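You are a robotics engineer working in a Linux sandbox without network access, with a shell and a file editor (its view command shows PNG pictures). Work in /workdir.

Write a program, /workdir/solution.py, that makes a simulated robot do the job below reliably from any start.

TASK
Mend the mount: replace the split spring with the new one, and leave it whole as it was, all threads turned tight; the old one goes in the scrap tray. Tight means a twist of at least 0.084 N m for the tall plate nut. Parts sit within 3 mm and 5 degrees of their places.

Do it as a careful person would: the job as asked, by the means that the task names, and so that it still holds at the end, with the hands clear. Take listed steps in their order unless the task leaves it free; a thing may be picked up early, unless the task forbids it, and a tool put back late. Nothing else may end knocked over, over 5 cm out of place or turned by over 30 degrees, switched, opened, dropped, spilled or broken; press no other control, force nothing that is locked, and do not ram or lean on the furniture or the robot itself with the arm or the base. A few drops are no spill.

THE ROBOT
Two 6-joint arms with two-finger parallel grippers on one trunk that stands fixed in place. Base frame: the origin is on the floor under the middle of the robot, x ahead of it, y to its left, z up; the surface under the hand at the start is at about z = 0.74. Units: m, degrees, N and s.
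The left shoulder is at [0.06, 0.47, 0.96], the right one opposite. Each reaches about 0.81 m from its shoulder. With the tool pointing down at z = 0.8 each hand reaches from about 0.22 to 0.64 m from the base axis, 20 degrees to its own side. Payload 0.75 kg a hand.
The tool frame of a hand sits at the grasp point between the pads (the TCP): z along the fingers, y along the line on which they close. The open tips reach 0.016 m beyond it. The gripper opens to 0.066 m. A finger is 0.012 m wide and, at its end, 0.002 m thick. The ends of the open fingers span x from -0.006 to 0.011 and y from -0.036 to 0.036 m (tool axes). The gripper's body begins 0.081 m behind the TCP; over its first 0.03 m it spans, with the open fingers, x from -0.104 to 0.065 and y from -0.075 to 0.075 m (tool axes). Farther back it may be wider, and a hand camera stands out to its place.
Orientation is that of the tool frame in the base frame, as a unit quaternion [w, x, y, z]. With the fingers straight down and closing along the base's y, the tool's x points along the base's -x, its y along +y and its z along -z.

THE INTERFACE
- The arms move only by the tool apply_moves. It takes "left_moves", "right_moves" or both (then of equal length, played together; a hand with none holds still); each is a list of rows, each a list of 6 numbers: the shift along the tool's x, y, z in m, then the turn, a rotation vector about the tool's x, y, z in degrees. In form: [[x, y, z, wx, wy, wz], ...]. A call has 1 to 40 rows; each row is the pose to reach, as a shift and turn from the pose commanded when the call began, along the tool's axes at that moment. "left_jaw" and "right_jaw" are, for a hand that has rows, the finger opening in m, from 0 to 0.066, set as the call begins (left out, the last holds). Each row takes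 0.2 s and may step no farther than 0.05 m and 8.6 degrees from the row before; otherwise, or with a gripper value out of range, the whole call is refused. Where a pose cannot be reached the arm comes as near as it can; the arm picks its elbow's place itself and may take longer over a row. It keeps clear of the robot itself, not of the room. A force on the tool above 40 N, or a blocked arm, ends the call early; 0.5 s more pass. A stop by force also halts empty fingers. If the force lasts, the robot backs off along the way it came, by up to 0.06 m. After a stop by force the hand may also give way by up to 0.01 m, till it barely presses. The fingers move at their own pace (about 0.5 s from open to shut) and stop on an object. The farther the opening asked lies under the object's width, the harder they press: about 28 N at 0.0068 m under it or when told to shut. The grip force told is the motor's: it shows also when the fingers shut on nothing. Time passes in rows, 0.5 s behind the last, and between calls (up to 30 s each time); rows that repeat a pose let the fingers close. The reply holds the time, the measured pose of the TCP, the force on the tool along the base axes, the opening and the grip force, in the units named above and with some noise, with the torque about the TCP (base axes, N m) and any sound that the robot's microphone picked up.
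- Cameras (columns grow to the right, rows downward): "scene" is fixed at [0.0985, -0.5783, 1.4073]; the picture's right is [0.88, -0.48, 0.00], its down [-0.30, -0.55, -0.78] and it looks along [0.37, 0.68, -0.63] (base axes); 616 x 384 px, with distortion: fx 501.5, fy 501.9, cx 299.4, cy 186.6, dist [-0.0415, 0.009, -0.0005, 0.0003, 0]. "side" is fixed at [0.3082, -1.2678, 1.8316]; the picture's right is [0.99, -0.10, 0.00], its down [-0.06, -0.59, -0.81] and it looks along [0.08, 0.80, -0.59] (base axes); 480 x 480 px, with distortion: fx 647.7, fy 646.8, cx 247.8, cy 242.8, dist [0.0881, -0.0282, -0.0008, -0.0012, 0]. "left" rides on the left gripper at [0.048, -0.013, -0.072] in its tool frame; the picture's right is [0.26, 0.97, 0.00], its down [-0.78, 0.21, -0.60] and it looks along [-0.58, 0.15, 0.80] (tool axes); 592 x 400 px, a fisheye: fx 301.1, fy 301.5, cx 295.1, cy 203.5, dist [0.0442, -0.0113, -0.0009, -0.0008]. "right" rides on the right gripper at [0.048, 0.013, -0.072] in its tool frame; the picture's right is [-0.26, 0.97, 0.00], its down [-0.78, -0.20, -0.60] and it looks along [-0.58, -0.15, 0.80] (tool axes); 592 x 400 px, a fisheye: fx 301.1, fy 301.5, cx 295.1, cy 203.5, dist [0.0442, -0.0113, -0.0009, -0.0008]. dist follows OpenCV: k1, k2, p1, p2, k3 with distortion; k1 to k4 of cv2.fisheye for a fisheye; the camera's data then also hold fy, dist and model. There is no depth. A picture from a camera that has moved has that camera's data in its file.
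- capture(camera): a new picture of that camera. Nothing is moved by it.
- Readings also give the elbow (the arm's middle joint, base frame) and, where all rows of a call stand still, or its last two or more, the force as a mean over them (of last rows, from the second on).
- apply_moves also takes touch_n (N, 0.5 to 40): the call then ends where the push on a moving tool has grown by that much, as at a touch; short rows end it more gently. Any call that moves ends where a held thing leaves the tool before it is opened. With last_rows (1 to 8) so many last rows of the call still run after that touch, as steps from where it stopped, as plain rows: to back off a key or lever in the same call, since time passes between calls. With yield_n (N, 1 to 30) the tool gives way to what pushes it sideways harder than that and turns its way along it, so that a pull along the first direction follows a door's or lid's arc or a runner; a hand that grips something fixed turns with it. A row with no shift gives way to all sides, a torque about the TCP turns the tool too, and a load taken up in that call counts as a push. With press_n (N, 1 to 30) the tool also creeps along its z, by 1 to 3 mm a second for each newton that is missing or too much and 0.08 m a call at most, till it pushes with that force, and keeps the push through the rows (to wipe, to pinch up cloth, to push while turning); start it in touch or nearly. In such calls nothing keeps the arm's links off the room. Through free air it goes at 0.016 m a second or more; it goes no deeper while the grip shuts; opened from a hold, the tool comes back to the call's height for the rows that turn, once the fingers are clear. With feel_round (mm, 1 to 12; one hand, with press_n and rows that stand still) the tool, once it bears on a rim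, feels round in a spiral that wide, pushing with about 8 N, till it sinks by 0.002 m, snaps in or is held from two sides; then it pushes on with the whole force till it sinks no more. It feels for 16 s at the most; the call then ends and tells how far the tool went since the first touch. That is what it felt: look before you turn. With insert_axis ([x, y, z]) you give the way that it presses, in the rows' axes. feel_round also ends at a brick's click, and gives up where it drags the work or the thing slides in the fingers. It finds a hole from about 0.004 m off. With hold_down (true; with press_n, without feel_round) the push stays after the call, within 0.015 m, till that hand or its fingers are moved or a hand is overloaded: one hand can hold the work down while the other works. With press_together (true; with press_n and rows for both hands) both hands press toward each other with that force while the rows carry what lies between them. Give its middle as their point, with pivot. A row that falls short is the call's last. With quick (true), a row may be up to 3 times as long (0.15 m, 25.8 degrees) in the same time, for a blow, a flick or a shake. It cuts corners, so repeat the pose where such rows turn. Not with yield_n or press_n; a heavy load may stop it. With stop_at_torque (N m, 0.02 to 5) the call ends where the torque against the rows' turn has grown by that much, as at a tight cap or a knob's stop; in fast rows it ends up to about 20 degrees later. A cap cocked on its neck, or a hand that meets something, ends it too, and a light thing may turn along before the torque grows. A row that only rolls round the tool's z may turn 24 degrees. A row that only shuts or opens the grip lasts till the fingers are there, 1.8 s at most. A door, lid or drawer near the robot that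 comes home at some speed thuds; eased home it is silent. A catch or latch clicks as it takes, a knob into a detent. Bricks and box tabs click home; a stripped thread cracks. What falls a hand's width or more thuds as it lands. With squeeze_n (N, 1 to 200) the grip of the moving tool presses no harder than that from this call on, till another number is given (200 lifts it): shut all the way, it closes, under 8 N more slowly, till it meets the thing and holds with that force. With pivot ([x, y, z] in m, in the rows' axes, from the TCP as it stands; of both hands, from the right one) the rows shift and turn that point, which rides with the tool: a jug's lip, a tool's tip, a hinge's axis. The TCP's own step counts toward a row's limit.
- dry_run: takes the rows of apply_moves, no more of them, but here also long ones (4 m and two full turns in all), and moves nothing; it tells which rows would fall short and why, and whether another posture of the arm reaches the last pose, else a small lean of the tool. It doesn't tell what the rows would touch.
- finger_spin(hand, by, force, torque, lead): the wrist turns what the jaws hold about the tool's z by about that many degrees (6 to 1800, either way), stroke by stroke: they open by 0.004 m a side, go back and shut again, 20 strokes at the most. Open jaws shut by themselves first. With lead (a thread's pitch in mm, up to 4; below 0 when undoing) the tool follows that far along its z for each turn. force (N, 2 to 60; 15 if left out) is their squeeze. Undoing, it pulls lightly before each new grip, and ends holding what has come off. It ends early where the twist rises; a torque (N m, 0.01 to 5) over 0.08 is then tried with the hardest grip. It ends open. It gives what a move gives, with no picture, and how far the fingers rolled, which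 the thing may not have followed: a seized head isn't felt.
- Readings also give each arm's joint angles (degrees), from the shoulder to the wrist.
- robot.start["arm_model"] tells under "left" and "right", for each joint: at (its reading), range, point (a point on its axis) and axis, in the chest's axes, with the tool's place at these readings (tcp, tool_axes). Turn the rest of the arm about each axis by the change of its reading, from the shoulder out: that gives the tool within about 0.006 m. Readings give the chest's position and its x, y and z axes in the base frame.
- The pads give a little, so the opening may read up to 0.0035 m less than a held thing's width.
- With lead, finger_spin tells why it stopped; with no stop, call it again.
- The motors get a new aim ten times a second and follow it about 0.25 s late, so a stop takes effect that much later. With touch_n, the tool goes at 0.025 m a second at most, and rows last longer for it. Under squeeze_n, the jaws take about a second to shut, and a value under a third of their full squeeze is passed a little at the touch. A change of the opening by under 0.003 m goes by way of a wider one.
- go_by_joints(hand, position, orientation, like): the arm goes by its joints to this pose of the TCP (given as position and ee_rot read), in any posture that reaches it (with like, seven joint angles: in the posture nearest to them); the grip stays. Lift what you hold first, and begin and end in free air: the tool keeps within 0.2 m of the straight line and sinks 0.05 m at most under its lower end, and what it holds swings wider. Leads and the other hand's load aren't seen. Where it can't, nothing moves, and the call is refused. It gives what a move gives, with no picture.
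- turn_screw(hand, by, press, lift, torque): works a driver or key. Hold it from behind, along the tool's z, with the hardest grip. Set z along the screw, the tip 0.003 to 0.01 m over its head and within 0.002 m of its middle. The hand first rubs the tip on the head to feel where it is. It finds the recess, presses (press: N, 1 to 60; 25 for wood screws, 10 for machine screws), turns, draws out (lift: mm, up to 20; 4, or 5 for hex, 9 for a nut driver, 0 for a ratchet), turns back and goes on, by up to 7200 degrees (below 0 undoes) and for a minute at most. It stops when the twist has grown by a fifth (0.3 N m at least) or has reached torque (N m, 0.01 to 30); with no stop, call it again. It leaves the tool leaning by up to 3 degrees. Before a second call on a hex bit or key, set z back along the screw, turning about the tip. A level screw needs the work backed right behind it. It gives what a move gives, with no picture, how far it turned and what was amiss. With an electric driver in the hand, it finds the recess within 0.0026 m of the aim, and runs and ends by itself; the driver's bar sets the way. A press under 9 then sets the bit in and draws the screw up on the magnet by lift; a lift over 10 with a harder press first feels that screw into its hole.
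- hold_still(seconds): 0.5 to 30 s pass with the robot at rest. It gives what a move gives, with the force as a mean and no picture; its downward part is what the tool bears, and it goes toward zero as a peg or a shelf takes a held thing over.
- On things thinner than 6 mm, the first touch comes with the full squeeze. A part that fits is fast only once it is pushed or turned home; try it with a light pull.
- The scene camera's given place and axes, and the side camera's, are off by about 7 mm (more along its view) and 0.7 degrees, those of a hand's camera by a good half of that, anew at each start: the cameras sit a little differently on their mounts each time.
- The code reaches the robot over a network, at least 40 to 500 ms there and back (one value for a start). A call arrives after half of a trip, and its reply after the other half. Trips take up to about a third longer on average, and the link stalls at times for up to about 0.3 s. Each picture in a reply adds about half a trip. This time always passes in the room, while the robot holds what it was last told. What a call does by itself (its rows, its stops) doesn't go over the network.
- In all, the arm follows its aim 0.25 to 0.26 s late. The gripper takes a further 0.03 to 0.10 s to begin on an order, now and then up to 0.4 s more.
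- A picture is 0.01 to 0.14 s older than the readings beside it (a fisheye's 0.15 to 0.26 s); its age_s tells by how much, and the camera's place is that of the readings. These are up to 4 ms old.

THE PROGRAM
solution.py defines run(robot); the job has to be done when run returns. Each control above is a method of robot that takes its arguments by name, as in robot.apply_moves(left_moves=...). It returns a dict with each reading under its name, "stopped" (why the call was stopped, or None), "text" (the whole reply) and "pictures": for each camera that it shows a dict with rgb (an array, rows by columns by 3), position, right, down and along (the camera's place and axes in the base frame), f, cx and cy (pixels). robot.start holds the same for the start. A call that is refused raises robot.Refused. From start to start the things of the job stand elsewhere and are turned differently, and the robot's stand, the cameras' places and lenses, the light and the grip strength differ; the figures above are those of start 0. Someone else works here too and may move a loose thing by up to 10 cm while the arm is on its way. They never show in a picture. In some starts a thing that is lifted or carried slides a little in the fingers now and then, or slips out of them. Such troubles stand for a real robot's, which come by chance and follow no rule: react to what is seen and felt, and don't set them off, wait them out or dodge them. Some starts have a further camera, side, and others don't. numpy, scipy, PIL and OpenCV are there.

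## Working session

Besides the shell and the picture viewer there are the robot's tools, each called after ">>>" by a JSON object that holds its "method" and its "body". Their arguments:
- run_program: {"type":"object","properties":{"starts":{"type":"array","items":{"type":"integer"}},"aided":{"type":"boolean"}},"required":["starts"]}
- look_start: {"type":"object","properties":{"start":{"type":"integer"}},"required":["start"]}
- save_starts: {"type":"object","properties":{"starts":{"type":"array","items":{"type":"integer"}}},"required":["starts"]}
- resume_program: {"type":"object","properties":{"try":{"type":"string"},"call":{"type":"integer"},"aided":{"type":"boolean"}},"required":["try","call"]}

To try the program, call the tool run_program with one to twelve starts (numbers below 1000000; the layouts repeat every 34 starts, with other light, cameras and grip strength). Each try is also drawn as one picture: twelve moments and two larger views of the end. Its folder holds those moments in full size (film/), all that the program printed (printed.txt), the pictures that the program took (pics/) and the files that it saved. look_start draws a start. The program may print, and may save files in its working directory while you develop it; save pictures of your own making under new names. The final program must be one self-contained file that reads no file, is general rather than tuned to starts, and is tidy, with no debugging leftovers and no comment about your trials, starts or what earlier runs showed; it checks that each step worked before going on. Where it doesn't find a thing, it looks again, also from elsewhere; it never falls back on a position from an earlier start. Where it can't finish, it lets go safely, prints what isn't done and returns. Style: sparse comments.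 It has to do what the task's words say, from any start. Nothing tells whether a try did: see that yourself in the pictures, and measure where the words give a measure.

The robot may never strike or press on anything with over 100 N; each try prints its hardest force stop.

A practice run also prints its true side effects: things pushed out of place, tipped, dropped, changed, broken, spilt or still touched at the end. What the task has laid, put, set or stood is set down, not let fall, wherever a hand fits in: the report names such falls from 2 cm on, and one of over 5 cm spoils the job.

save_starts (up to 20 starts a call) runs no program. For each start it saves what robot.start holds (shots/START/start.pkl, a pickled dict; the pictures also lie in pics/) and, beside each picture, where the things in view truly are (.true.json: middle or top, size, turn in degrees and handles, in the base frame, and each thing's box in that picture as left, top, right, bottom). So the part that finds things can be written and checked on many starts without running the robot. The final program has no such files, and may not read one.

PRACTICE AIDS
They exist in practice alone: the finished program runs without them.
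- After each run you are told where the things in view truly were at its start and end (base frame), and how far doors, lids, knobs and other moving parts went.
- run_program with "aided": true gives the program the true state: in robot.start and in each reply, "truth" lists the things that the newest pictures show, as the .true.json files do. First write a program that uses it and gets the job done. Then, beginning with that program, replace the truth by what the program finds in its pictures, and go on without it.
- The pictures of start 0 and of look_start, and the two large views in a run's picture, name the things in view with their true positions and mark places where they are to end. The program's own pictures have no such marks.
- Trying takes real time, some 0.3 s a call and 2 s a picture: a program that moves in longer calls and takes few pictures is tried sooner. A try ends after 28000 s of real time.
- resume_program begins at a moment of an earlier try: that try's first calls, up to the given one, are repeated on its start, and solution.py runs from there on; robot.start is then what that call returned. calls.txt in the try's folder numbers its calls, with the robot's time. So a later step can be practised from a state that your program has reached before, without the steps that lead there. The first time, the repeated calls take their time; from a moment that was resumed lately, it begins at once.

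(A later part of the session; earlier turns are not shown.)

```bash
cd /workdir && cat src/e_job.py
```

```text
# ---------------------------------------------------------------- the job

# How far a part may lie from where it is expected, along and about its own axes.
ON_STUD = [1e-3, 1e-3, 0.7, 1e-3, 1e-3, 10]
ON_STUDS = [0.7, 0.7, 0.1, 1e-3, 1e-3, 1]
LOOSE = [3, 3, 1e-3, 1e-3, 1e-3, 6]
ASKEW = [1, 1, 1, 2, 2, 2]
NUT_IN_HAND = [2, 0.3, 1e-3, 1e-3, 1e-3, 0.5]
SHEET_IN_HAND = [3, 0.4, 1.5, 0.5, 3, 0.7]

REACH = 576.0                  # the stretch up to which an arm moves finely
CRUISE = 118.0                 # the height of the TCP on its way
SEAT = RAIL_TOP + 2 * SHEET    # where a tight nut stands
THREAD = 2160.0                # the turn from a tight nut to a free one
PART_WAY = 1500.0              # the turn assumed for a nut that is found high on its stud
ROLL_END = 166.0
TIGHT_LAG = 2.0                # the wrist trails its command by this much at about 0.25 N m
TIGHT_TWIST = 0.2              # N m as read: the 0.084 asked for, with room for friction and noise
NEAR_VIEWS = ((50, 0, 160), (70, 50, 170), (70, -50, 170))      # how far back, round and up from a part
FAR_VIEWS = ((100, 0, 260), (60, 70, 260), (60, -70, 260))
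LEVELS = (0.0, REST_TOP, TABLE, TRAY_FLOOR, BASE_TOP, RAIL_TOP, RAIL_TOP + SHEET, SEAT, STUD_TOP)


def good(score, least, share=0.4):
    return score[0] >= least and score[0] >= share * score[1]


def nut_height(turned):
    """Where a nut stands that is turned so far from tight."""
    return SEAT + PITCH * np.clip(turned, 0, THREAD) / 360


def grasp(body, turn, lean=0.0):
    """The tool's pose in the frame of a body that it grips. A lean lifts the camera's side."""
    tips, middle = dict(nut=(4, 1), plate=(0.5, 3)).get(body.name, (-5, 3))
    return flat(0, 0, tips, turn) @ pose(rotation=rot((0, lean, 0)) @ DOWN) @ pose((-middle, 0, -TIP))


def tips_over(place, tool):
    """How high the fingertips are over the underside of a part at that place."""
    return carry(inv(place) @ tool, (-2.5, 0, TIP))[2]


def clearance(body):
    return min(66.0, body.size[1] + 10)


class Job:
    def __init__(self, robot):
        self.robot = robot
        self.compass, self.random = Compass(), np.random.default_rng(0)
        self.left, self.right = self.arms = Arm(robot, 'left', self.compass), Arm(robot, 'right', self.compass)
        self.board, self.mount = make_board(), make_mount()
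        self.old = make_sheet('split spring', 'steel', 123, 58, flat(0, 0, RAIL_TOP, 90))
        self.new = make_sheet('new spring', 'black', 123, 58, flat(95, -240, REST_TOP, 90))
        self.tray = make_tray(flat(-25, 250, 0))
        self.plates = [make_sheet('plate', 'steel', 58, 24, flat(0, y, RAIL_TOP + SHEET)) for y in (-46, 46)]
        self.nuts = [make_nut(flat(x, y, SEAT)) for x, y in STUDS]
        self.parts = {self.new: LOOSE, self.tray: LOOSE, self.old: ON_STUDS,
                      **dict.fromkeys(self.plates, ON_STUDS), **dict.fromkeys(self.nuts, ON_STUD)}

    @property
    def bodies(self):
        return [self.board, self.mount, *self.parts]

    def other(self, arm):
        return self.left if arm is self.right else self.right

    def ground(self, points, without):
        """The height of whatever lies at these points."""
        height = np.full(len(points), TABLE)
        for body in self.bodies:
            if body not in (without, self.left.held, self.right.held):
                local = carry(inv(body.pose), points)
                height = np.max([height] + [body.pose[2, 3] + prism.top_over(local) for prism in body.prisms], 0)
        return height

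    # ---- looking

    def find_mount(self, arm, view):
        """Look for the mount anywhere within reach. Returns the tool's pose in the world, or None."""
        if arm.held:
            view.place(view.tool, arm)
            view.hide(arm.held)
        view.tool, fits = arm.reading, []
        for place in islice(view.likely_places(self.mount, view.patches('wood'), (400, 0), 250, 750.0), 3):
            for turn in (0, 180):
                view.tool = inv(place @ flat(0, 0, 0, turn)) @ arm.reading
                fixed = [self.mount] + [b for b in self.parts if self.parts[b] in (ON_STUD, ON_STUDS)]
                score = view.fit([self.board] + fixed, dict.fromkeys(fixed), [40, 40, 40, 8, 8, 8], None,
                                 (16, 14, 10, 6, 4, 3, 3))
                if good(score[self.mount], 150, 0.58):
                    fits.append((score[self.mount][0], view.tool))
        return max(fits, key=lambda f: f[0])[1] if fits else None

    def survey(self, arm):
        """Look for the mount from several places high over the table."""
        for x, y in ((330, 90), (280, 40), (330, 160), (380, 60)):
            self.make_way(arm)
            arm.move(arm.to_world(pose((x, np.copysign(y, arm.points[1, 1]), 980), DOWN)))
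            tool = self.find_mount(arm, arm.view())
            if tool is not None:
                return tool
        raise Trouble('the mount was not found')

    def get_bearings(self):
        """Tie both arms to the mount; they must agree on where it stands."""
        unsure = []
        for arm in self.arms:
            picture = self.robot.start['pictures'][arm.side]
            arm.eye = find_eye(picture, arm.side)
            tool = self.find_mount(arm, View(picture, arm.reading, arm.eye, arm.opening))
            if tool is None:
                unsure.append(arm)
            else:
                arm.seen_at(tool)
            arm.resync()
        for _ in range(3):
            for arm in unsure:
                arm.seen_at(self.survey(arm))
            if norm(gap(*(arm.to_reading(np.eye(4)) for arm in self.arms))) < 70:
                return
            unsure, self.compass.pairs = self.arms, []
        raise Trouble('the two hands see the mount in different places')

    def mount_moved(self, back):
        """Carry what has stayed behind into the mount's new frame."""
        for body in [self.board] + [b for b in self.parts if self.parts[b] is LOOSE]:
            body.pose = back @ body.pose
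        for gauge in (self.compass, *self.arms):
            gauge.shift_world(back)

    def relocate(self, arm):
        """Find the mount anew."""
        tool = self.survey(arm)
        back = levelled(tool, 0) @ inv(levelled(arm.tool, 0))
        if norm(gap(arm.tool, tool) * [1, 1, 0, 0, 0, 3]) > 25:
            self.mount_moved(back)
        arm.seen_at(tool)

    def look(self, arm, subject=None):
        """Take a picture, and correct the arm's pose and that of the parts in view.

        Returns the view and the bodies that showed where they were expected.
        """
        view, best, least = arm.view(), arm.tool, 40
        view.place(best, arm)
        for shift in (np.zeros(3), view.sweep(self.bodies, self.mount, 30)):
            view.place(pose(-shift) @ arm.tool, arm)
            score = view.fit(self.bodies, {self.mount: None}, [5, 5, 5, 1.5, 1.5, 2], arm.held, (14, 8, 5, 3))[self.mount]
            if good(score, least, 0.3):
                best, least = view.tool, 1.15 * score[0] + 15
        view.place(best, arm)
        before = {b: b.pose for b in self.parts if b is not arm.held and norm(b.pose[:2, 3] - arm.tool[:2, 3]) < 130}
        if subject in before and self.parts[subject] is LOOSE:
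            subject.pose = pose(view.sweep(self.bodies, subject, min(30, subject.size[0]))) @ subject.pose
        slack = {self.mount: None, **{b: self.parts[b] for b in before}}
        score = view.fit(self.bodies, slack, [5, 5, 3, 1.5, 1.5, 1.5], arm.held)
        seen = [b for b in before if good(score[b], 15)]
        if good(score[self.mount], 60):
            seen.append(self.mount)
            arm.seen_at(view.tool)
        elif subject in seen and score[subject][0] >= 40 and self.parts[subject] is LOOSE:
            # A loose part tells the hand's height and lean, but not where on the board both are.
            back = pose((arm.tool - view.tool)[:3, 3] * [1, 1, 0])
            seen, subject.pose = [subject], back @ subject.pose
            arm.seen_at(back @ view.tool, False)
        else:
            seen = []
        for body in before:
            if body not in seen:
                body.pose = before[body]
        view.place(arm.tool, arm)
        if arm.held and self.check_grip(arm, view):
            seen.append(arm.held)
        return view, seen

    def check_grip(self, arm, view):
        """Find how the held part lies in the fingers: it may have slid along them, or tipped."""
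        body, fits = arm.held, []
        if body.name == 'nut':
            rounds, reaches = [[(0, 0, 0)], [(x, 0, 0) for x in (-3, 3, -6, 6)]], (7, 5, 3)
        else:
            along, reaches = np.array([0, -2, 2, -1, 1, -3, 3]) * body.size[0] / 16, (14, 7, 4, 3)
            rounds = [product(along, [0], [0]), product(along[:3], (0, -5, -10), range(-27, 28, 9))]
        for starts in rounds:
            for x, z, tilt in starts:
                body.pose = view.tool @ nudged(arm.grip @ flat(x, 0, 0), (0, 0, z, 0, tilt, 0))
                score = view.fit(self.bodies, {body: self.parts[body]}, reaches=reaches)[body]
                if good(score, 6):
                    merit = score[0] - 0.3 * score[1] - abs(x) / 3 - abs(z) - abs(tilt) / 2
                    fits.append((merit, good(score, 25, 0.65), inv(view.tool) @ body.pose))
            _, sure, grip = max(fits, key=lambda f: f[0], default=(0, False, arm.grip))
            if sure:
                break
        arm.grip, body.pose = grip, view.tool @ grip
        return bool(fits)

    def borne(self, body, place):
        """Whether a part could lie flat at that place."""
        points = body.footprint((-2, -2))
        below = self.ground(carry(place, points), body) - place[2, 3]
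        rests = points[abs(below) < 3]
        return body is self.tray or len(rests) and norm(rests.mean(0)) < body.size[1] / 5 and (below > 3).mean() < 0.2

    def identify(self, view, body, radius):
        """Look in a picture for a part that lies flat on anything within that distance of its last place."""
        def try_out(place, least, share):
            body.pose = place @ flat(0, 0, 0, body.period * round(wrap(yaw_of(before) - yaw_of(place)) / body.period))
            score = view.fit(self.bodies, {body: np.multiply(LOOSE, 2.5)})[body]
            if good(score, least, share):
                fits.append((score[0] ** 2 / score[1], body.pose))

        before, fits = body.pose, []
        levels = (0.0,) if body is self.tray else LEVELS
        for level in levels:
            if self.borne(body, levelled(before, level)):
                try_out(levelled(before, level), 15, 0.4)
        view.balance(self.bodies)
        for other in self.parts:
            if other is not body and (other.stuff == body.stuff or other in (arm.held for arm in self.arms)):
                view.hide(other)
        patches = view.patches(body.stuff, [b for b in self.bodies if b is not body and body is not self.tray])
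        for level in levels:
            places = view.likely_places(body, patches, before[:2, 3], radius, level)
            for place in islice((place for place in places if self.borne(body, place)), 6):
                try_out(place, 35 if body.name == 'nut' else 60, 0.55)
        body.pose = max(fits, key=lambda f: f[0])[1] if fits else before
        return bool(fits)

    def view_from(self, body, back, swing, height):
        """Look at a part's last place with a free hand."""
        place = flat(*body.pose[:2, 3], 0)
        arm = min((a for a in self.arms if not a.held), key=lambda a: a.stretch(place @ grasp(body, 0)))
        way = place[:2, 3] - arm.shoulder
        over = place @ flat(0, 0, height, np.degrees(np.arctan2(way[1], way[0])) + swing) @ pose((-back, 0, 0), DOWN)
        over[0, 3] = max(over[0, 3], -170)
        while arm.stretch(over) > REACH:
            over[:2, 3] += 0.02 * (arm.shoulder - over[:2, 3])
        self.make_way(arm)
        arm.move(over, jaw=66)
        return self.look(arm)[0]

    def search(self, body):
        """Look for a part that lies flat, near its last place first."""
        for vantage in NEAR_VIEWS + FAR_VIEWS:
            if self.identify(self.view_from(body, *vantage), body, 140 if vantage in NEAR_VIEWS else 450):
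                return
        raise Trouble(f'the {body.name} was not found')

    def recover(self, body):
        """Find a part that has gone astray, however it has come to rest."""
        self.parts[body], before = LOOSE, body.pose
        for _ in range(2 if body.size[2] == SHEET else 0):
            views = [self.view_from(body, *vantage) for vantage in NEAR_VIEWS]
            place, rating = Hunt(views, body, [b for b in self.bodies if b is not body], self.ground).run(self.random)
            level = self.ground(carry(place, body.footprint((-3, -3))), body).max()
            body.pose = levelled(place, level)
            if rating > 0.55:
                if place[2, 2] < 0.99 or abs(place[2, 3] - level) > 4 or level > REST_TOP:
                    body.pose, self.parts[body] = place, ASKEW
                return
        body.pose = before
        self.search(body)
        stud = min(STUDS, key=lambda s: norm(body.pose[:2, 3] - s))
        if body.name == 'nut' and norm(body.pose[:2, 3] - stud) < 3:
            self.parts[body], body.pose = ON_STUD, flat(*stud, nut_height(PART_WAY), yaw_of(body.pose))

    def in_place(self, arm, body):
        """Whether a part plainly shows where it is thought to be."""
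        view, _ = self.look(arm)
        return good(view.fit(self.bodies, {body: None})[body], 15, 0.7)

    def spot(self, arm, body):
        """See to it that a part's place is known. False if the arm had to go and search."""
        view, seen = self.look(arm, body)
        if self.parts[body] is not LOOSE:
            if self.mount in seen:
                return True
            self.relocate(arm)
        elif body in seen or self.identify(view, body, 130):
            return True
        else:
            self.recover(body)
        return False

    # ---- moving

    def safe_height(self, arm, tool):
        """The height at which the TCP may pass this pose. A sheet is carried low, so that it cannot fall far."""
        if self.parts.get(arm.held) is not SHEET_IN_HAND:
            return CRUISE
        points = np.vstack([carry(arm.grip, arm.held.footprint((15, 15))), hand_points(arm.opening + 20)])
        points = carry(at_height(tool, 0), points)
        return (self.ground(points, None) - points[:, 2]).max() + 20

    def rise(self, arm):
        height = self.safe_height(arm, arm.tool)
        if arm.tool[2, 3] < height - 8:
            arm.move(at_height(arm.tool, height), pace=15)

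    def rest(self, arm):
        home = arm.to_world(pose((260, np.copysign(270, arm.points[1, 1]), 1010), DOWN))
        if norm(arm.tool[:3, 3] - home[:3, 3]) > 40:
            self.rise(arm)
            arm.move(home)

    def make_way(self, arm):
        self.rest(self.other(arm))
        self.rise(arm)
< truncated lines 311-480 >
....bearing < -13 else 10)), pace=4)
        raise Trouble(f'the {arm.held.name} is stuck')

    def set_down(self, arm, place):
        body = arm.held
        place = self.placing(arm, body, place, inv(arm.grip))[1]
        self.travel(arm, place @ inv(arm.grip))
        self.look(arm)
        arm.move(raised(place @ inv(arm.grip), 17), pace=15)
        self.look(arm)
        if not arm.touch_down(raised(place @ inv(arm.grip), 2 - min(0, tips_over(arm.grip, np.eye(4)))), 22):
            raise Trouble(f'the {body.name} met nothing to lie on')
        self.let_go(arm, LOOSE, place[2, 3])
        self.spot(arm, body)

    def parking(self, arm, body, near):
        """A free place on the board within the arm's reach: near to that point, and roomy if it can be."""
        others = [b for b in self.nuts + self.plates if b is not body and self.parts[b] is LOOSE]
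        places = [self.board.pose @ flat(x, y, 0, yaw) for x in range(-140, 171, 5) for y in range(-330, 331, 10)
                  for yaw in ((0,) if body.name == 'nut' else (90, 0))]
        for place, margin in sorted(product(places, (0, 6, 12)), key=lambda c: norm(c[0][:2, 3] - near) - 5 * c[1]):
            if (arm.stretch(place @ grasp(body, 0)) < REACH
                    and all(norm(place[:2, 3] - b.pose[:2, 3]) > (body.size[0] + b.size[0]) / 2 + 20 for b in others)
                    and self.ground(carry(place, body.footprint((2, 2))), body).min() > -1
                    and not self.crowded(body, place, margin)):
                return place
        raise Trouble(f'there is no room for the {body.name}')

    def fetch(self, body, goal):
        """Lift a part with an arm that can take it to the goal, by way of the board's front if need be."""
        for _ in range(3):
            arm = self.pick(body, goal)
            self.lift(arm)
            hold = inv(arm.grip)
            there = self.placing(arm, body, goal, hold)[1] @ hold
            if arm.stretch(there) < REACH + 20 and (body.name == 'nut' or abs(arm.roll_for(there)) < ROLL_END):
                return arm
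            self.set_down(arm, self.parking(arm, body, (-110, np.clip(arm.tool[1, 3], -60, 60))))
        raise Trouble(f'the {body.name} cannot be brought to its place')

    def put_aside(self, body):
        arm = min(self.arms, key=lambda a: a.stretch(body.pose @ grasp(body, 0)))
        near = (-110, np.copysign(30 if body.name == 'nut' else 140, arm.points[1, 1]))
        arm = self.unscrew(body) if self.parts[body] is ON_STUD else self.pick(body, self.parking(arm, body, near), [arm])
        self.lift(arm)
        self.set_down(arm, self.parking(arm, body, near))

    def scrap(self, spring):
        inside = flat(0, 0, TRAY_FLOOR, 90)
        self.search(self.tray)
        for _ in range(4):
            arm = self.fetch(spring, self.tray.pose @ inside)
            self.travel(arm, self.tray.pose @ inside @ inv(arm.grip))
            self.identify(self.look(arm, self.tray)[0], self.tray, 140)
            self.set_down(arm, self.tray.pose @ inside)
            if not self.in_place(arm, spring):
                self.recover(spring)
            self.search(self.tray)
            if self.parts[spring] is LOOSE and norm(gap(spring.pose, self.tray.pose @ inside)[:3]) < 30:
                return
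        raise Trouble('the split spring keeps missing the tray')

    def slide_mount(self, spring, shift):
        """Slide the mount by its spring, by as much of the shift as lies along an arm, which is stiff only that way."""
        place = spring.pose
        arm = max(self.arms, key=lambda a: abs(shift[:2] @ a.shoulder) / norm(a.shoulder))
        way = np.r_[arm.shoulder, 0] / norm(arm.shoulder)
        self.pick(spring, pose(shift) @ place, [arm])
        arm.held, start = None, arm.tool
        if shift @ way < 0:
            # A push would press the mount down, so the hand first takes some of its weight.
            arm.move(raised(start, 13), pace=3)
        for _ in range(3):
            here = at_height(pose(arm.tool[:3, 3], start[:3, :3]), start[2, 3] + 4)
            left = (shift - gap(start, here)[:3]) @ way
            if abs(left) > 5:
                arm.move(pose(way * left) @ here, pace=2)
        arm.relax()
        back = levelled(start @ arm.grip, 0) @ inv(levelled(arm.tool @ arm.grip, 0))
        arm.held = spring
        self.let_go(arm, ON_STUDS, RAIL_TOP)
        spring.pose = place
        self.mount_moved(back)
        self.spot(arm, spring)

    def draw_near(self):
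        """Slide the mount, if need be, till an upright hand reaches every nut with ease."""
        def stretch(shift):
            return max(min(arm.stretch(pose(shift) @ nut.pose @ grasp(nut, 0)) for arm in self.arms) for nut in self.nuts)

        for _ in range(3):
            if stretch(np.zeros(3)) > REACH + 12:
                shifts = np.mgrid[-42:1:3, -42:43:3, 0:1].reshape(3, -1).T.astype(float)
                self.slide_mount(self.old, min(shifts, key=lambda s: norm(s) + 5 * max(0, stretch(s) - REACH)))

    def slide_back(self):
        for _ in range(3):
            if norm(self.board.pose[:2, 3]) > 12:
                self.slide_mount(self.new, self.board.pose[:3, 3])

    # ---- nuts

    def round_nut(self, nut, roll):
        """Bring the open fingers round a nut on its stud, with the wrist rolled about that far."""
        for _ in range(4):
            arm = min(self.arms, key=lambda a: a.stretch(nut.pose @ grasp(nut, 0)))
            hold = min((grasp(nut, a) for a in range(0, 360, 60)), key=lambda h: abs(arm.roll_for(nut.pose @ h) - roll))
            if self.reach_for(arm, nut, hold):
                return arm
        raise Trouble('a nut was not seen on its stud')

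    def regrip(self, arm, nut, angle, turned):
        """Open, roll by a whole number of flats and centre on the nut, which is turned so far from tight."""
        def roll_cost(target):
            turn = yaw_of(inv(arm.tool) @ target)
            return abs(turn) + 100 * (abs(arm.q[5] + turn) > ROLL_LIMIT)

        room = max(0.0, ROLL_END - np.sign(angle) * arm.command[5])
        arm.roll(np.sign(angle) * min(abs(angle), room // 60 * 60), jaw=clearance(nut))
        nut.pose = flat(*nut.pose[:2, 3], nut_height(turned), yaw_of(arm.tool))
        self.look(arm)
        arm.settle(min((nut.pose @ grasp(nut, a) for a in (120, 180, 240)), key=roll_cost), 1.7, 2, 4)

    def stroke(self, arm, angle):
        """Grip the nut and turn it. Returns how far it went."""
        before = arm.q[5]
        arm.roll(angle, jaw=0)
        return abs(arm.q[5] - before) if arm.opening > 10 else 0.0

    def comes_away(self, arm):
        """Pull lightly at what the fingers hold."""
        command, taken, start = arm.command, arm.taken, arm.tool
        for _ in range(4):
            arm.move(at_height(start, arm.tool[2, 3] + 4))
            if arm.bearing < -10.5:
                break
            if arm.tool[2, 3] > start[2, 3] + 3.5:
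                return True
        arm.send([command])
        arm.taken = taken
        return False

    def unscrew(self, nut):
        """Turn a nut off its stud. Returns the arm, which holds it."""
        turned = PART_WAY if nut.pose[2, 3] > SEAT + 4 else 0.0
        arm = self.round_nut(nut, 135)
        self.regrip(arm, nut, 0, turned)
        turned += self.stroke(arm, -ROLL_END - arm.command[5])
        for _ in range(16):
            flats = round((THREAD + 150 - turned) / 60)
            self.regrip(arm, nut, 60 * ((flats - 1) % 5 + 1) if flats > 2 else 240, turned)
            went = self.stroke(arm, -ROLL_END - arm.command[5])
            turned += went
            if went and turned > THREAD - 60:
                nut.pose = flat(*nut.pose[:2, 3], nut_height(turned), yaw_of(arm.tool))
                self.take_over(arm, nut)
                if self.comes_away(arm):
                    return arm
                arm.held, self.parts[nut] = None, ON_STUD
        raise Trouble('a nut did not come off')

    def start_nut(self, nut, stud):
        """Set a nut on its stud and turn it till the thread has taken. Returns the arm."""
        for _ in range(4):
            arm = self.fetch(nut, flat(*stud, STUD_TOP))
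            self.travel(arm, flat(*stud, STUD_TOP, yaw_of(arm.tool @ arm.grip)) @ inv(arm.grip))
            for _ in range(3):
                arm.roll(-ROLL_END - arm.command[5])
                top = flat(*stud, STUD_TOP, yaw_of(arm.tool @ arm.grip))
                if not self.present(arm, top) or abs(arm.grip[0, 3]) > 3.5:
                    break
                if arm.touch_down(raised(top @ inv(arm.grip), -1), 3):
                    self.look(arm)
                    if norm(nut.pose[:2, 3] - stud) < 2:
                        arm.roll(2 * ROLL_END, pace=15)
                        if not self.comes_away(arm):
                            arm.held, self.parts[nut], nut.pose = None, ON_STUD, top
                            return arm
                arm.move(raised(arm.tool, 12), pace=4)
            self.rise(arm)
            self.set_down(arm, self.parking(arm, nut, (-110, stud[1])))
        raise Trouble('a nut did not take')

    def tighten(self, arm):
        """Turn on by small steps till the wrist trails or the nut prises the fingers apart. False if the stroke ends first."""
        snug = arm.opening
        while arm.command[5] < ROLL_END - 3 and 10 < snug < 13.3:
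            lag, snug = arm.command[5] - arm.q[5], min(snug, arm.opening)
            if (lag > TIGHT_LAG and arm.twist > TIGHT_TWIST) or arm.opening > snug + 0.7:
                return True
            arm.roll(min(np.clip(11 * (TIGHT_LAG + 0.25 - lag), 3, 14), ROLL_END - arm.command[5]))
        return False

    def screw_on(self, nut, stud):
        """Run a nut down till it stalls on the plate; a stall without a clear twist must be felt twice."""
        if self.parts[nut] is ON_STUD:
            arm, turned = self.round_nut(nut, -135), PART_WAY
        else:
            arm, turned = self.start_nut(nut, stud), THREAD - 2 * ROLL_END
        stalls = 0
        for _ in range(16):
            self.regrip(arm, nut, -300, turned)
            turned -= self.stroke(arm, np.clip(turned - 25, 0, ROLL_END - arm.command[5]))
            if turned < 60 and self.tighten(arm):
                stalls += 1
                if stalls > 1 or arm.twist > TIGHT_TWIST:
                    self.regrip(arm, nut, 0, 0)
                    if nut.pose[2, 3] < SEAT + 1:
                        nut.pose = at_height(nut.pose, SEAT)
                        arm.move(raised(arm.tool, 25), pace=8)
                        return
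        raise Trouble('a nut did not seat')

    # ---- onto the studs

    def present(self, arm, top):
        """Hold a part just over the place where it meets the studs. False if it does not show in the hand."""
        for _ in range(3):
            arm.move(raised(top @ inv(arm.grip), 14), pace=6)
            if self.mount in self.look(arm)[1]:
                break
            self.relocate(arm)
            self.travel(arm, top @ inv(arm.grip))
        arm.move(raised(top @ inv(arm.grip), 5), pace=6)
        _, seen = self.look(arm)
        arm.settle(raised(top @ inv(arm.grip), 5), 0.6, 3)
        return arm.held in seen

    def ease_over(self, arm, top):
        """Lower a sheet onto the studs, and shift it till they enter its holes."""
        if arm.touch_down(raised(top @ inv(arm.grip), -1), 4):
            self.look(arm)
            for _ in range(4):
                if (arm.tool @ arm.grip)[2, 3] > STUD_TOP - 4:
                    arm.move(at_height(top @ inv(arm.grip), arm.tool[2, 3] - (arm.bearing < 6)), pace=2)
        return (arm.tool @ arm.grip)[2, 3] < STUD_TOP - 4

    def put_on(self, body, seat):
        top = at_height(seat, STUD_TOP)
        for _ in range(3):
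            arm = self.fetch(body, seat)
            self.travel(arm, top @ inv(arm.grip))
            self.look(arm)
            for _ in range(5):
                if self.present(arm, top) and self.ease_over(arm, top):
                    arm.touch_down(at_height(seat @ inv(arm.grip), arm.tool[2, 3] - 3), 30)
                    self.look(arm)
                    if body.pose[2, 3] < seat[2, 3] + 4 and norm(gap(body.pose, seat)[3:]) < 6:
                        self.let_go(arm, ON_STUDS, seat[2, 3])
                        body.pose = seat
                        return
            self.lift(arm)
            self.set_down(arm, self.parking(arm, body, (-110, seat[1, 3])))
        raise Trouble(f'the {body.name} did not go over the studs')

    # ---- the whole

    def persist(self, step, body, *details):
        """Do a step with a part, and take the part up again whenever it slips away."""
        for _ in range(5):
            try:
                return step(body, *details)
            except Dropped as trouble:
                print(trouble)
                for arm in self.arms:
                    if arm.held:
                        body.pose, arm.held = levelled(arm.tool @ arm.grip, 0), None
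                    self.rise(arm)
                self.recover(body)
        raise Trouble(f'the {body.name} keeps slipping away')

    def steps(self):
        steps = [('finding the mount', self.get_bearings), ('bringing it within reach', self.draw_near)]
        steps += [(f'taking off a {body.name}', self.persist, self.put_aside, body) for body in self.nuts + self.plates]
        steps += [('scrapping the split spring', self.persist, self.scrap, self.old),
                  ('fitting the new spring', self.persist, self.put_on, self.new, self.old.pose)]
        steps += [('fitting a plate', self.persist, self.put_on, plate, plate.pose) for plate in self.plates]
        steps += [('screwing on a nut', self.persist, self.screw_on, nut, stud) for nut, stud in zip(self.nuts, STUDS)]
        return steps + [('sliding the mount back', self.slide_back)]

    def withdraw(self):
        """Put down whatever is held, and take both hands clear."""
        def park(arm):
            self.lift(arm)
            self.set_down(arm, self.parking(arm, arm.held, arm.tool[:2, 3]))

        def release(arm):
            arm.held = None
            if arm.reply[arm.side + '_gripper_force'] > 5:
                arm.jaws(min(66, arm.opening + 12), 2)

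        for action in (park, self.lower, release, self.rest):
            for arm in [arm for arm in self.arms if arm.held or action in (release, self.rest)]:
                try:
                    action(arm)
                except (Trouble, self.robot.Refused) as trouble:
                    print(f'While withdrawing: {trouble}.')


def run(robot):
    job = Job(robot)
    steps = job.steps()
    try:
        while steps:
            _, step, *details = steps[0]
            step(*details)
            steps.pop(0)
    except (Trouble, robot.Refused) as trouble:
        print(f'Stopped: {trouble}. Not done: {"; ".join(step[0] for step in steps)}.')
    job.withdraw()
```

```bash
cd /workdir && sed -n 305,485p src/e_job.py
```

```text
            self.rise(arm)
            arm.move(home)

    def make_way(self, arm):
        self.rest(self.other(arm))
        self.rise(arm)

    def travel(self, arm, target, **options):
        """Go to a safe height over the target."""
        self.make_way(arm)
        path = arm.path(at_height(target, arm.tool[2, 3]), 20)
        heights, rows = np.array([self.safe_height(arm, tool) for tool in path]), np.arange(len(path))
        ramps = 15 * (abs(rows - rows[:, None]) - 1).clip(0)
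        arm.follow([at_height(tool, z) for tool, z in zip(path, (heights - ramps).max(1))], **options)

    def crowded(self, body, place, margin):
        """Whether anything stands within that margin of where open fingers need room round a body."""
        funnel = [body.footprint((margin + 6 + 0.2 * h, margin + 12 + 0.4 * h)) + UP * h for h in (1, 9, 15, 26)]
        funnel = carry(place, np.vstack(funnel))
        return (self.ground(funnel, body) > funnel[:, 2]).any()

    def blocked(self, tool, opening, body):
        """How much of the open hand would lie in other things than that body."""
        points = carry(tool, hand_points(opening))
        return (self.ground(points, body) - points[:, 2]).clip(0, 8).sum()

    def hindrance(self, arm, tool, opening, body):
        """How ill a hand fits at a pose: blocked, leaning, far out or at the end of its roll."""
        lean, excess = np.degrees(np.arccos(np.clip(-tool[2, 2], -1, 1))), max(0.0, arm.stretch(tool) - REACH)
        if lean > 45 or excess > 40:
            return np.inf
        return 2 * self.blocked(tool, opening, body) + lean + excess + 100 * (abs(arm.roll_for(tool)) > 150)

    def effort(self, arm, body, place, hold):
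        """How awkward a grasp is: far out, at the end of the wrist's roll, facing away from the mount, or cramped."""
        tool = place @ hold
        facing = tool[:2, 0] @ tool[:2, 3] / (norm(tool[:2, 3]) + 30)
        excess = max(0.0, arm.stretch(tool) - REACH)
        cramped = body.name == 'nut' and sum(self.blocked(tool, clearance(body) + extra, body) for extra in (0, 12))
        return 3 * excess - 3 * facing + (excess < 30 and 100 * (abs(arm.roll_for(tool)) > 150)) + cramped

    def placing(self, arm, body, place, hold):
        """The effort of putting the body there, and its pose; a nut may face any way."""
        places = [place @ flat(0, 0, 0, turn) for turn in range(0, 360, 60 if body.name == 'nut' else 360)]
        return min(((self.effort(arm, body, p, hold), p) for p in places), key=lambda c: c[0])

    def plan(self, body, goal, arms, doubt):
        """The arm and the grasp with which the body is best taken to the goal. With doubt, others get their chance."""
        def cost(arm, turn, lean, chance):
            hold = grasp(body, turn, lean)
            return chance + lean + self.effort(arm, body, body.pose, hold) + min(self.placing(arm, body, goal, hold)[0], 70)

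        choices = []
        for arm, turn in product(arms, np.arange(0, 360, body.period)):
            chance = self.random.uniform(0, doubt)
            choices += [(arm, turn, lean, chance) for lean in ((0,) if body.name == 'nut' else range(0, 31, 3))]
        arm, turn, lean, _ = min(choices, key=lambda c: cost(*c))
        return arm, grasp(body, turn, lean)

    def reach_for(self, arm, body, hold):
        """Bring the open fingers round a part. Fails where it has moved."""
        def over(tips):
            return body.pose @ raised(hold, tips - tips_over(np.eye(4), hold))

        expected, top = body.pose, body.size[2]
        self.travel(arm, over(0), jaw=66)
        for near in (False, True):
            if not self.spot(arm, body) or norm(gap(expected, body.pose)) > 25:
                return False
            if not near:
                arm.move(over(top + 17), pace=15, jaw=clearance(body))
        arm.move(over(top + 6.5), pace=5)
        arm.settle(over(top + 6.5), 1.8, 4)
        beside = carry(body.pose, [(0, side * (body.size[1] / 2 + 4), 0) for side in (-1, 1)])
        if self.parts[body] is ON_STUD or (self.ground(beside, body) < beside[:, 2] - 7).all():
            arm.move(body.pose @ hold, pace=4)
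            arm.settle(body.pose @ hold, 1.5, 2)
            return True
        arm.touch_down(over(1.5))
        tips = tips_over(body.pose, arm.tool)
        if abs(tips) <= 5:
            arm.seen_at(raised(arm.tool, -tips), False)
            arm.relax(0.7)
        elif tips < 0:
            arm.move(body.pose @ hold, pace=4)
        return tips <= 5

    def take_over(self, arm, body):
        """Note a part as held; the fingers have drawn it into their middle."""
        grip = inv(arm.tool) @ body.pose
        across = min((rot(UP * a) @ [0, 1, 0] for a in np.arange(0, 360, body.period)), key=lambda v: -(grip[:3, :3] @ v)[1])
        turn = np.degrees(np.arctan2(-across[0], across[1])) if body.name == 'nut' else 0.0
        R = grip[:3, :3] @ rot(UP * turn)
        R = Rotation.align_vectors([[0, np.sign(R[1, 1]), 0]], [R[:, 1]])[0].as_matrix() @ R
        arm.held, arm.grip = body, pose(grip[:3, 3] * [1, 0, 1], R)
        self.parts[body] = NUT_IN_HAND if body.name == 'nut' else SHEET_IN_HAND

    def let_go(self, arm, slack, level):
        body = arm.held
        arm.relax()
        body.pose = levelled(arm.tool @ arm.grip, level)
        arm.held, self.parts[body] = None, slack
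        arm.jaws(min(66.0, arm.opening + 11), 2)
        arm.move(raised(arm.tool, 30), pace=8)

    def pick(self, body, goal, arms=None):
        """Grip a part so that it can be taken to the goal. Returns the arm."""
        for failures in range(8):
            arm, hold = self.plan(body, goal, arms or self.arms, 15 * failures)
            hemmed_in = (self.parts[body] is LOOSE and body.size[2] == SHEET
                         and self.blocked(raised(body.pose @ hold, 2), clearance(body), body) > 20)
            if hemmed_in or self.parts[body] is ASKEW:
                self.retrieve(body)
            elif self.reach_for(arm, body, hold):
                arm.jaws(0, 3)
                if -2.5 < arm.opening - body.size[1] < 0.2:
                    self.take_over(arm, body)
                    return arm
                arm.jaws(clearance(body), 2)
        raise Trouble(f'the {body.name} could not be gripped')

    def retrieve(self, body):
        """Take a sheet that lies askew or hemmed in to a free place, by whatever grip there is room for."""
        def hold(turn, shift, lean):
            return flat(0, 0, SHEET / 2, turn) @ pose((shift, 0, 0), rot((0, lean, 0)) @ DOWN) @ pose((-3, 0, 4 - TIP))

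        def over(height):
            return body.pose @ hold(turn, shift, lean) @ flat(0, 0, -height)

        choices = []
        for arm, turn, part, lean in product(self.arms, (0, 90, 180, 270), (0, -0.2, 0.2, -0.38, 0.38), range(-90, 91, 15)):
            run, span = body.size[[1, 0]] if turn % 180 else body.size[:2]
            shift, opening = part * run, min(66.0, span + 10)
            if span < 60:
                cost = self.hindrance(arm, over(0), opening, body) + abs(shift) + abs(lean) / 3 + span / 3
                choices.append((cost + self.random.uniform(0, 10), arm, turn, shift, lean, span, opening))
        cost, arm, turn, shift, lean, span, opening = min(choices, key=lambda c: c[0])
        if cost > 200:
            raise Trouble(f'there is no room to grip the {body.name}')
        self.travel(arm, over(30), jaw=66)
        self.look(arm)
        arm.move(over(30), pace=15, jaw=opening)
        self.look(arm)
        arm.move(over(14), pace=5)
        arm.settle(over(14), 1.5, 3)
        if arm.touch_down(over(3), 2):
            arm.relax(0.7)
        arm.jaws(0, 3)
        if abs(arm.opening + 1 - span) > 2.5:
            arm.jaws(opening, 2)
            arm.move(over(30), pace=8)
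            return self.recover(body)
        arm.held, arm.grip = body, inv(arm.tool) @ body.pose
        self.lift(arm)
        place = self.parking(arm, body, arm.tool[:2, 3])
        tools = [place @ hold(turn + half, shift, np.clip(lean, -25, 25)) for half in (0, 180)]
        tool = min(tools, key=lambda t: self.hindrance(arm, t, opening, body))
        self.travel(arm, tool)
        arm.move(raised(tool, 45), pace=15)
        self.lower(arm)
        self.let_go(arm, LOOSE, 0)
        self.spot(arm, body)

    def lower(self, arm):
        """Go straight down till the held part bears on what lies under it."""
        underside = carry(arm.tool @ arm.grip, arm.held.footprint())
        arm.touch_down(raised(arm.tool, (self.ground(underside, arm.held) - underside[:, 2]).max() + 6), 30)

    def lift(self, arm):
        """Draw the held part straight up, easing it where it binds."""
        start = arm.tool
        for _ in range(12):
            height = arm.tool[2, 3] - start[2, 3]
            if height > 24:
                return self.rise(arm)
            arm.move(raised(start, height + (-3 if arm.bearing < -13 else 10)), pace=4)
        raise Trouble(f'the {arm.held.name} is stuck')

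    def set_down(self, arm, place):
        body = arm.held
        place = self.placing(arm, body, place, inv(arm.grip))[1]
```

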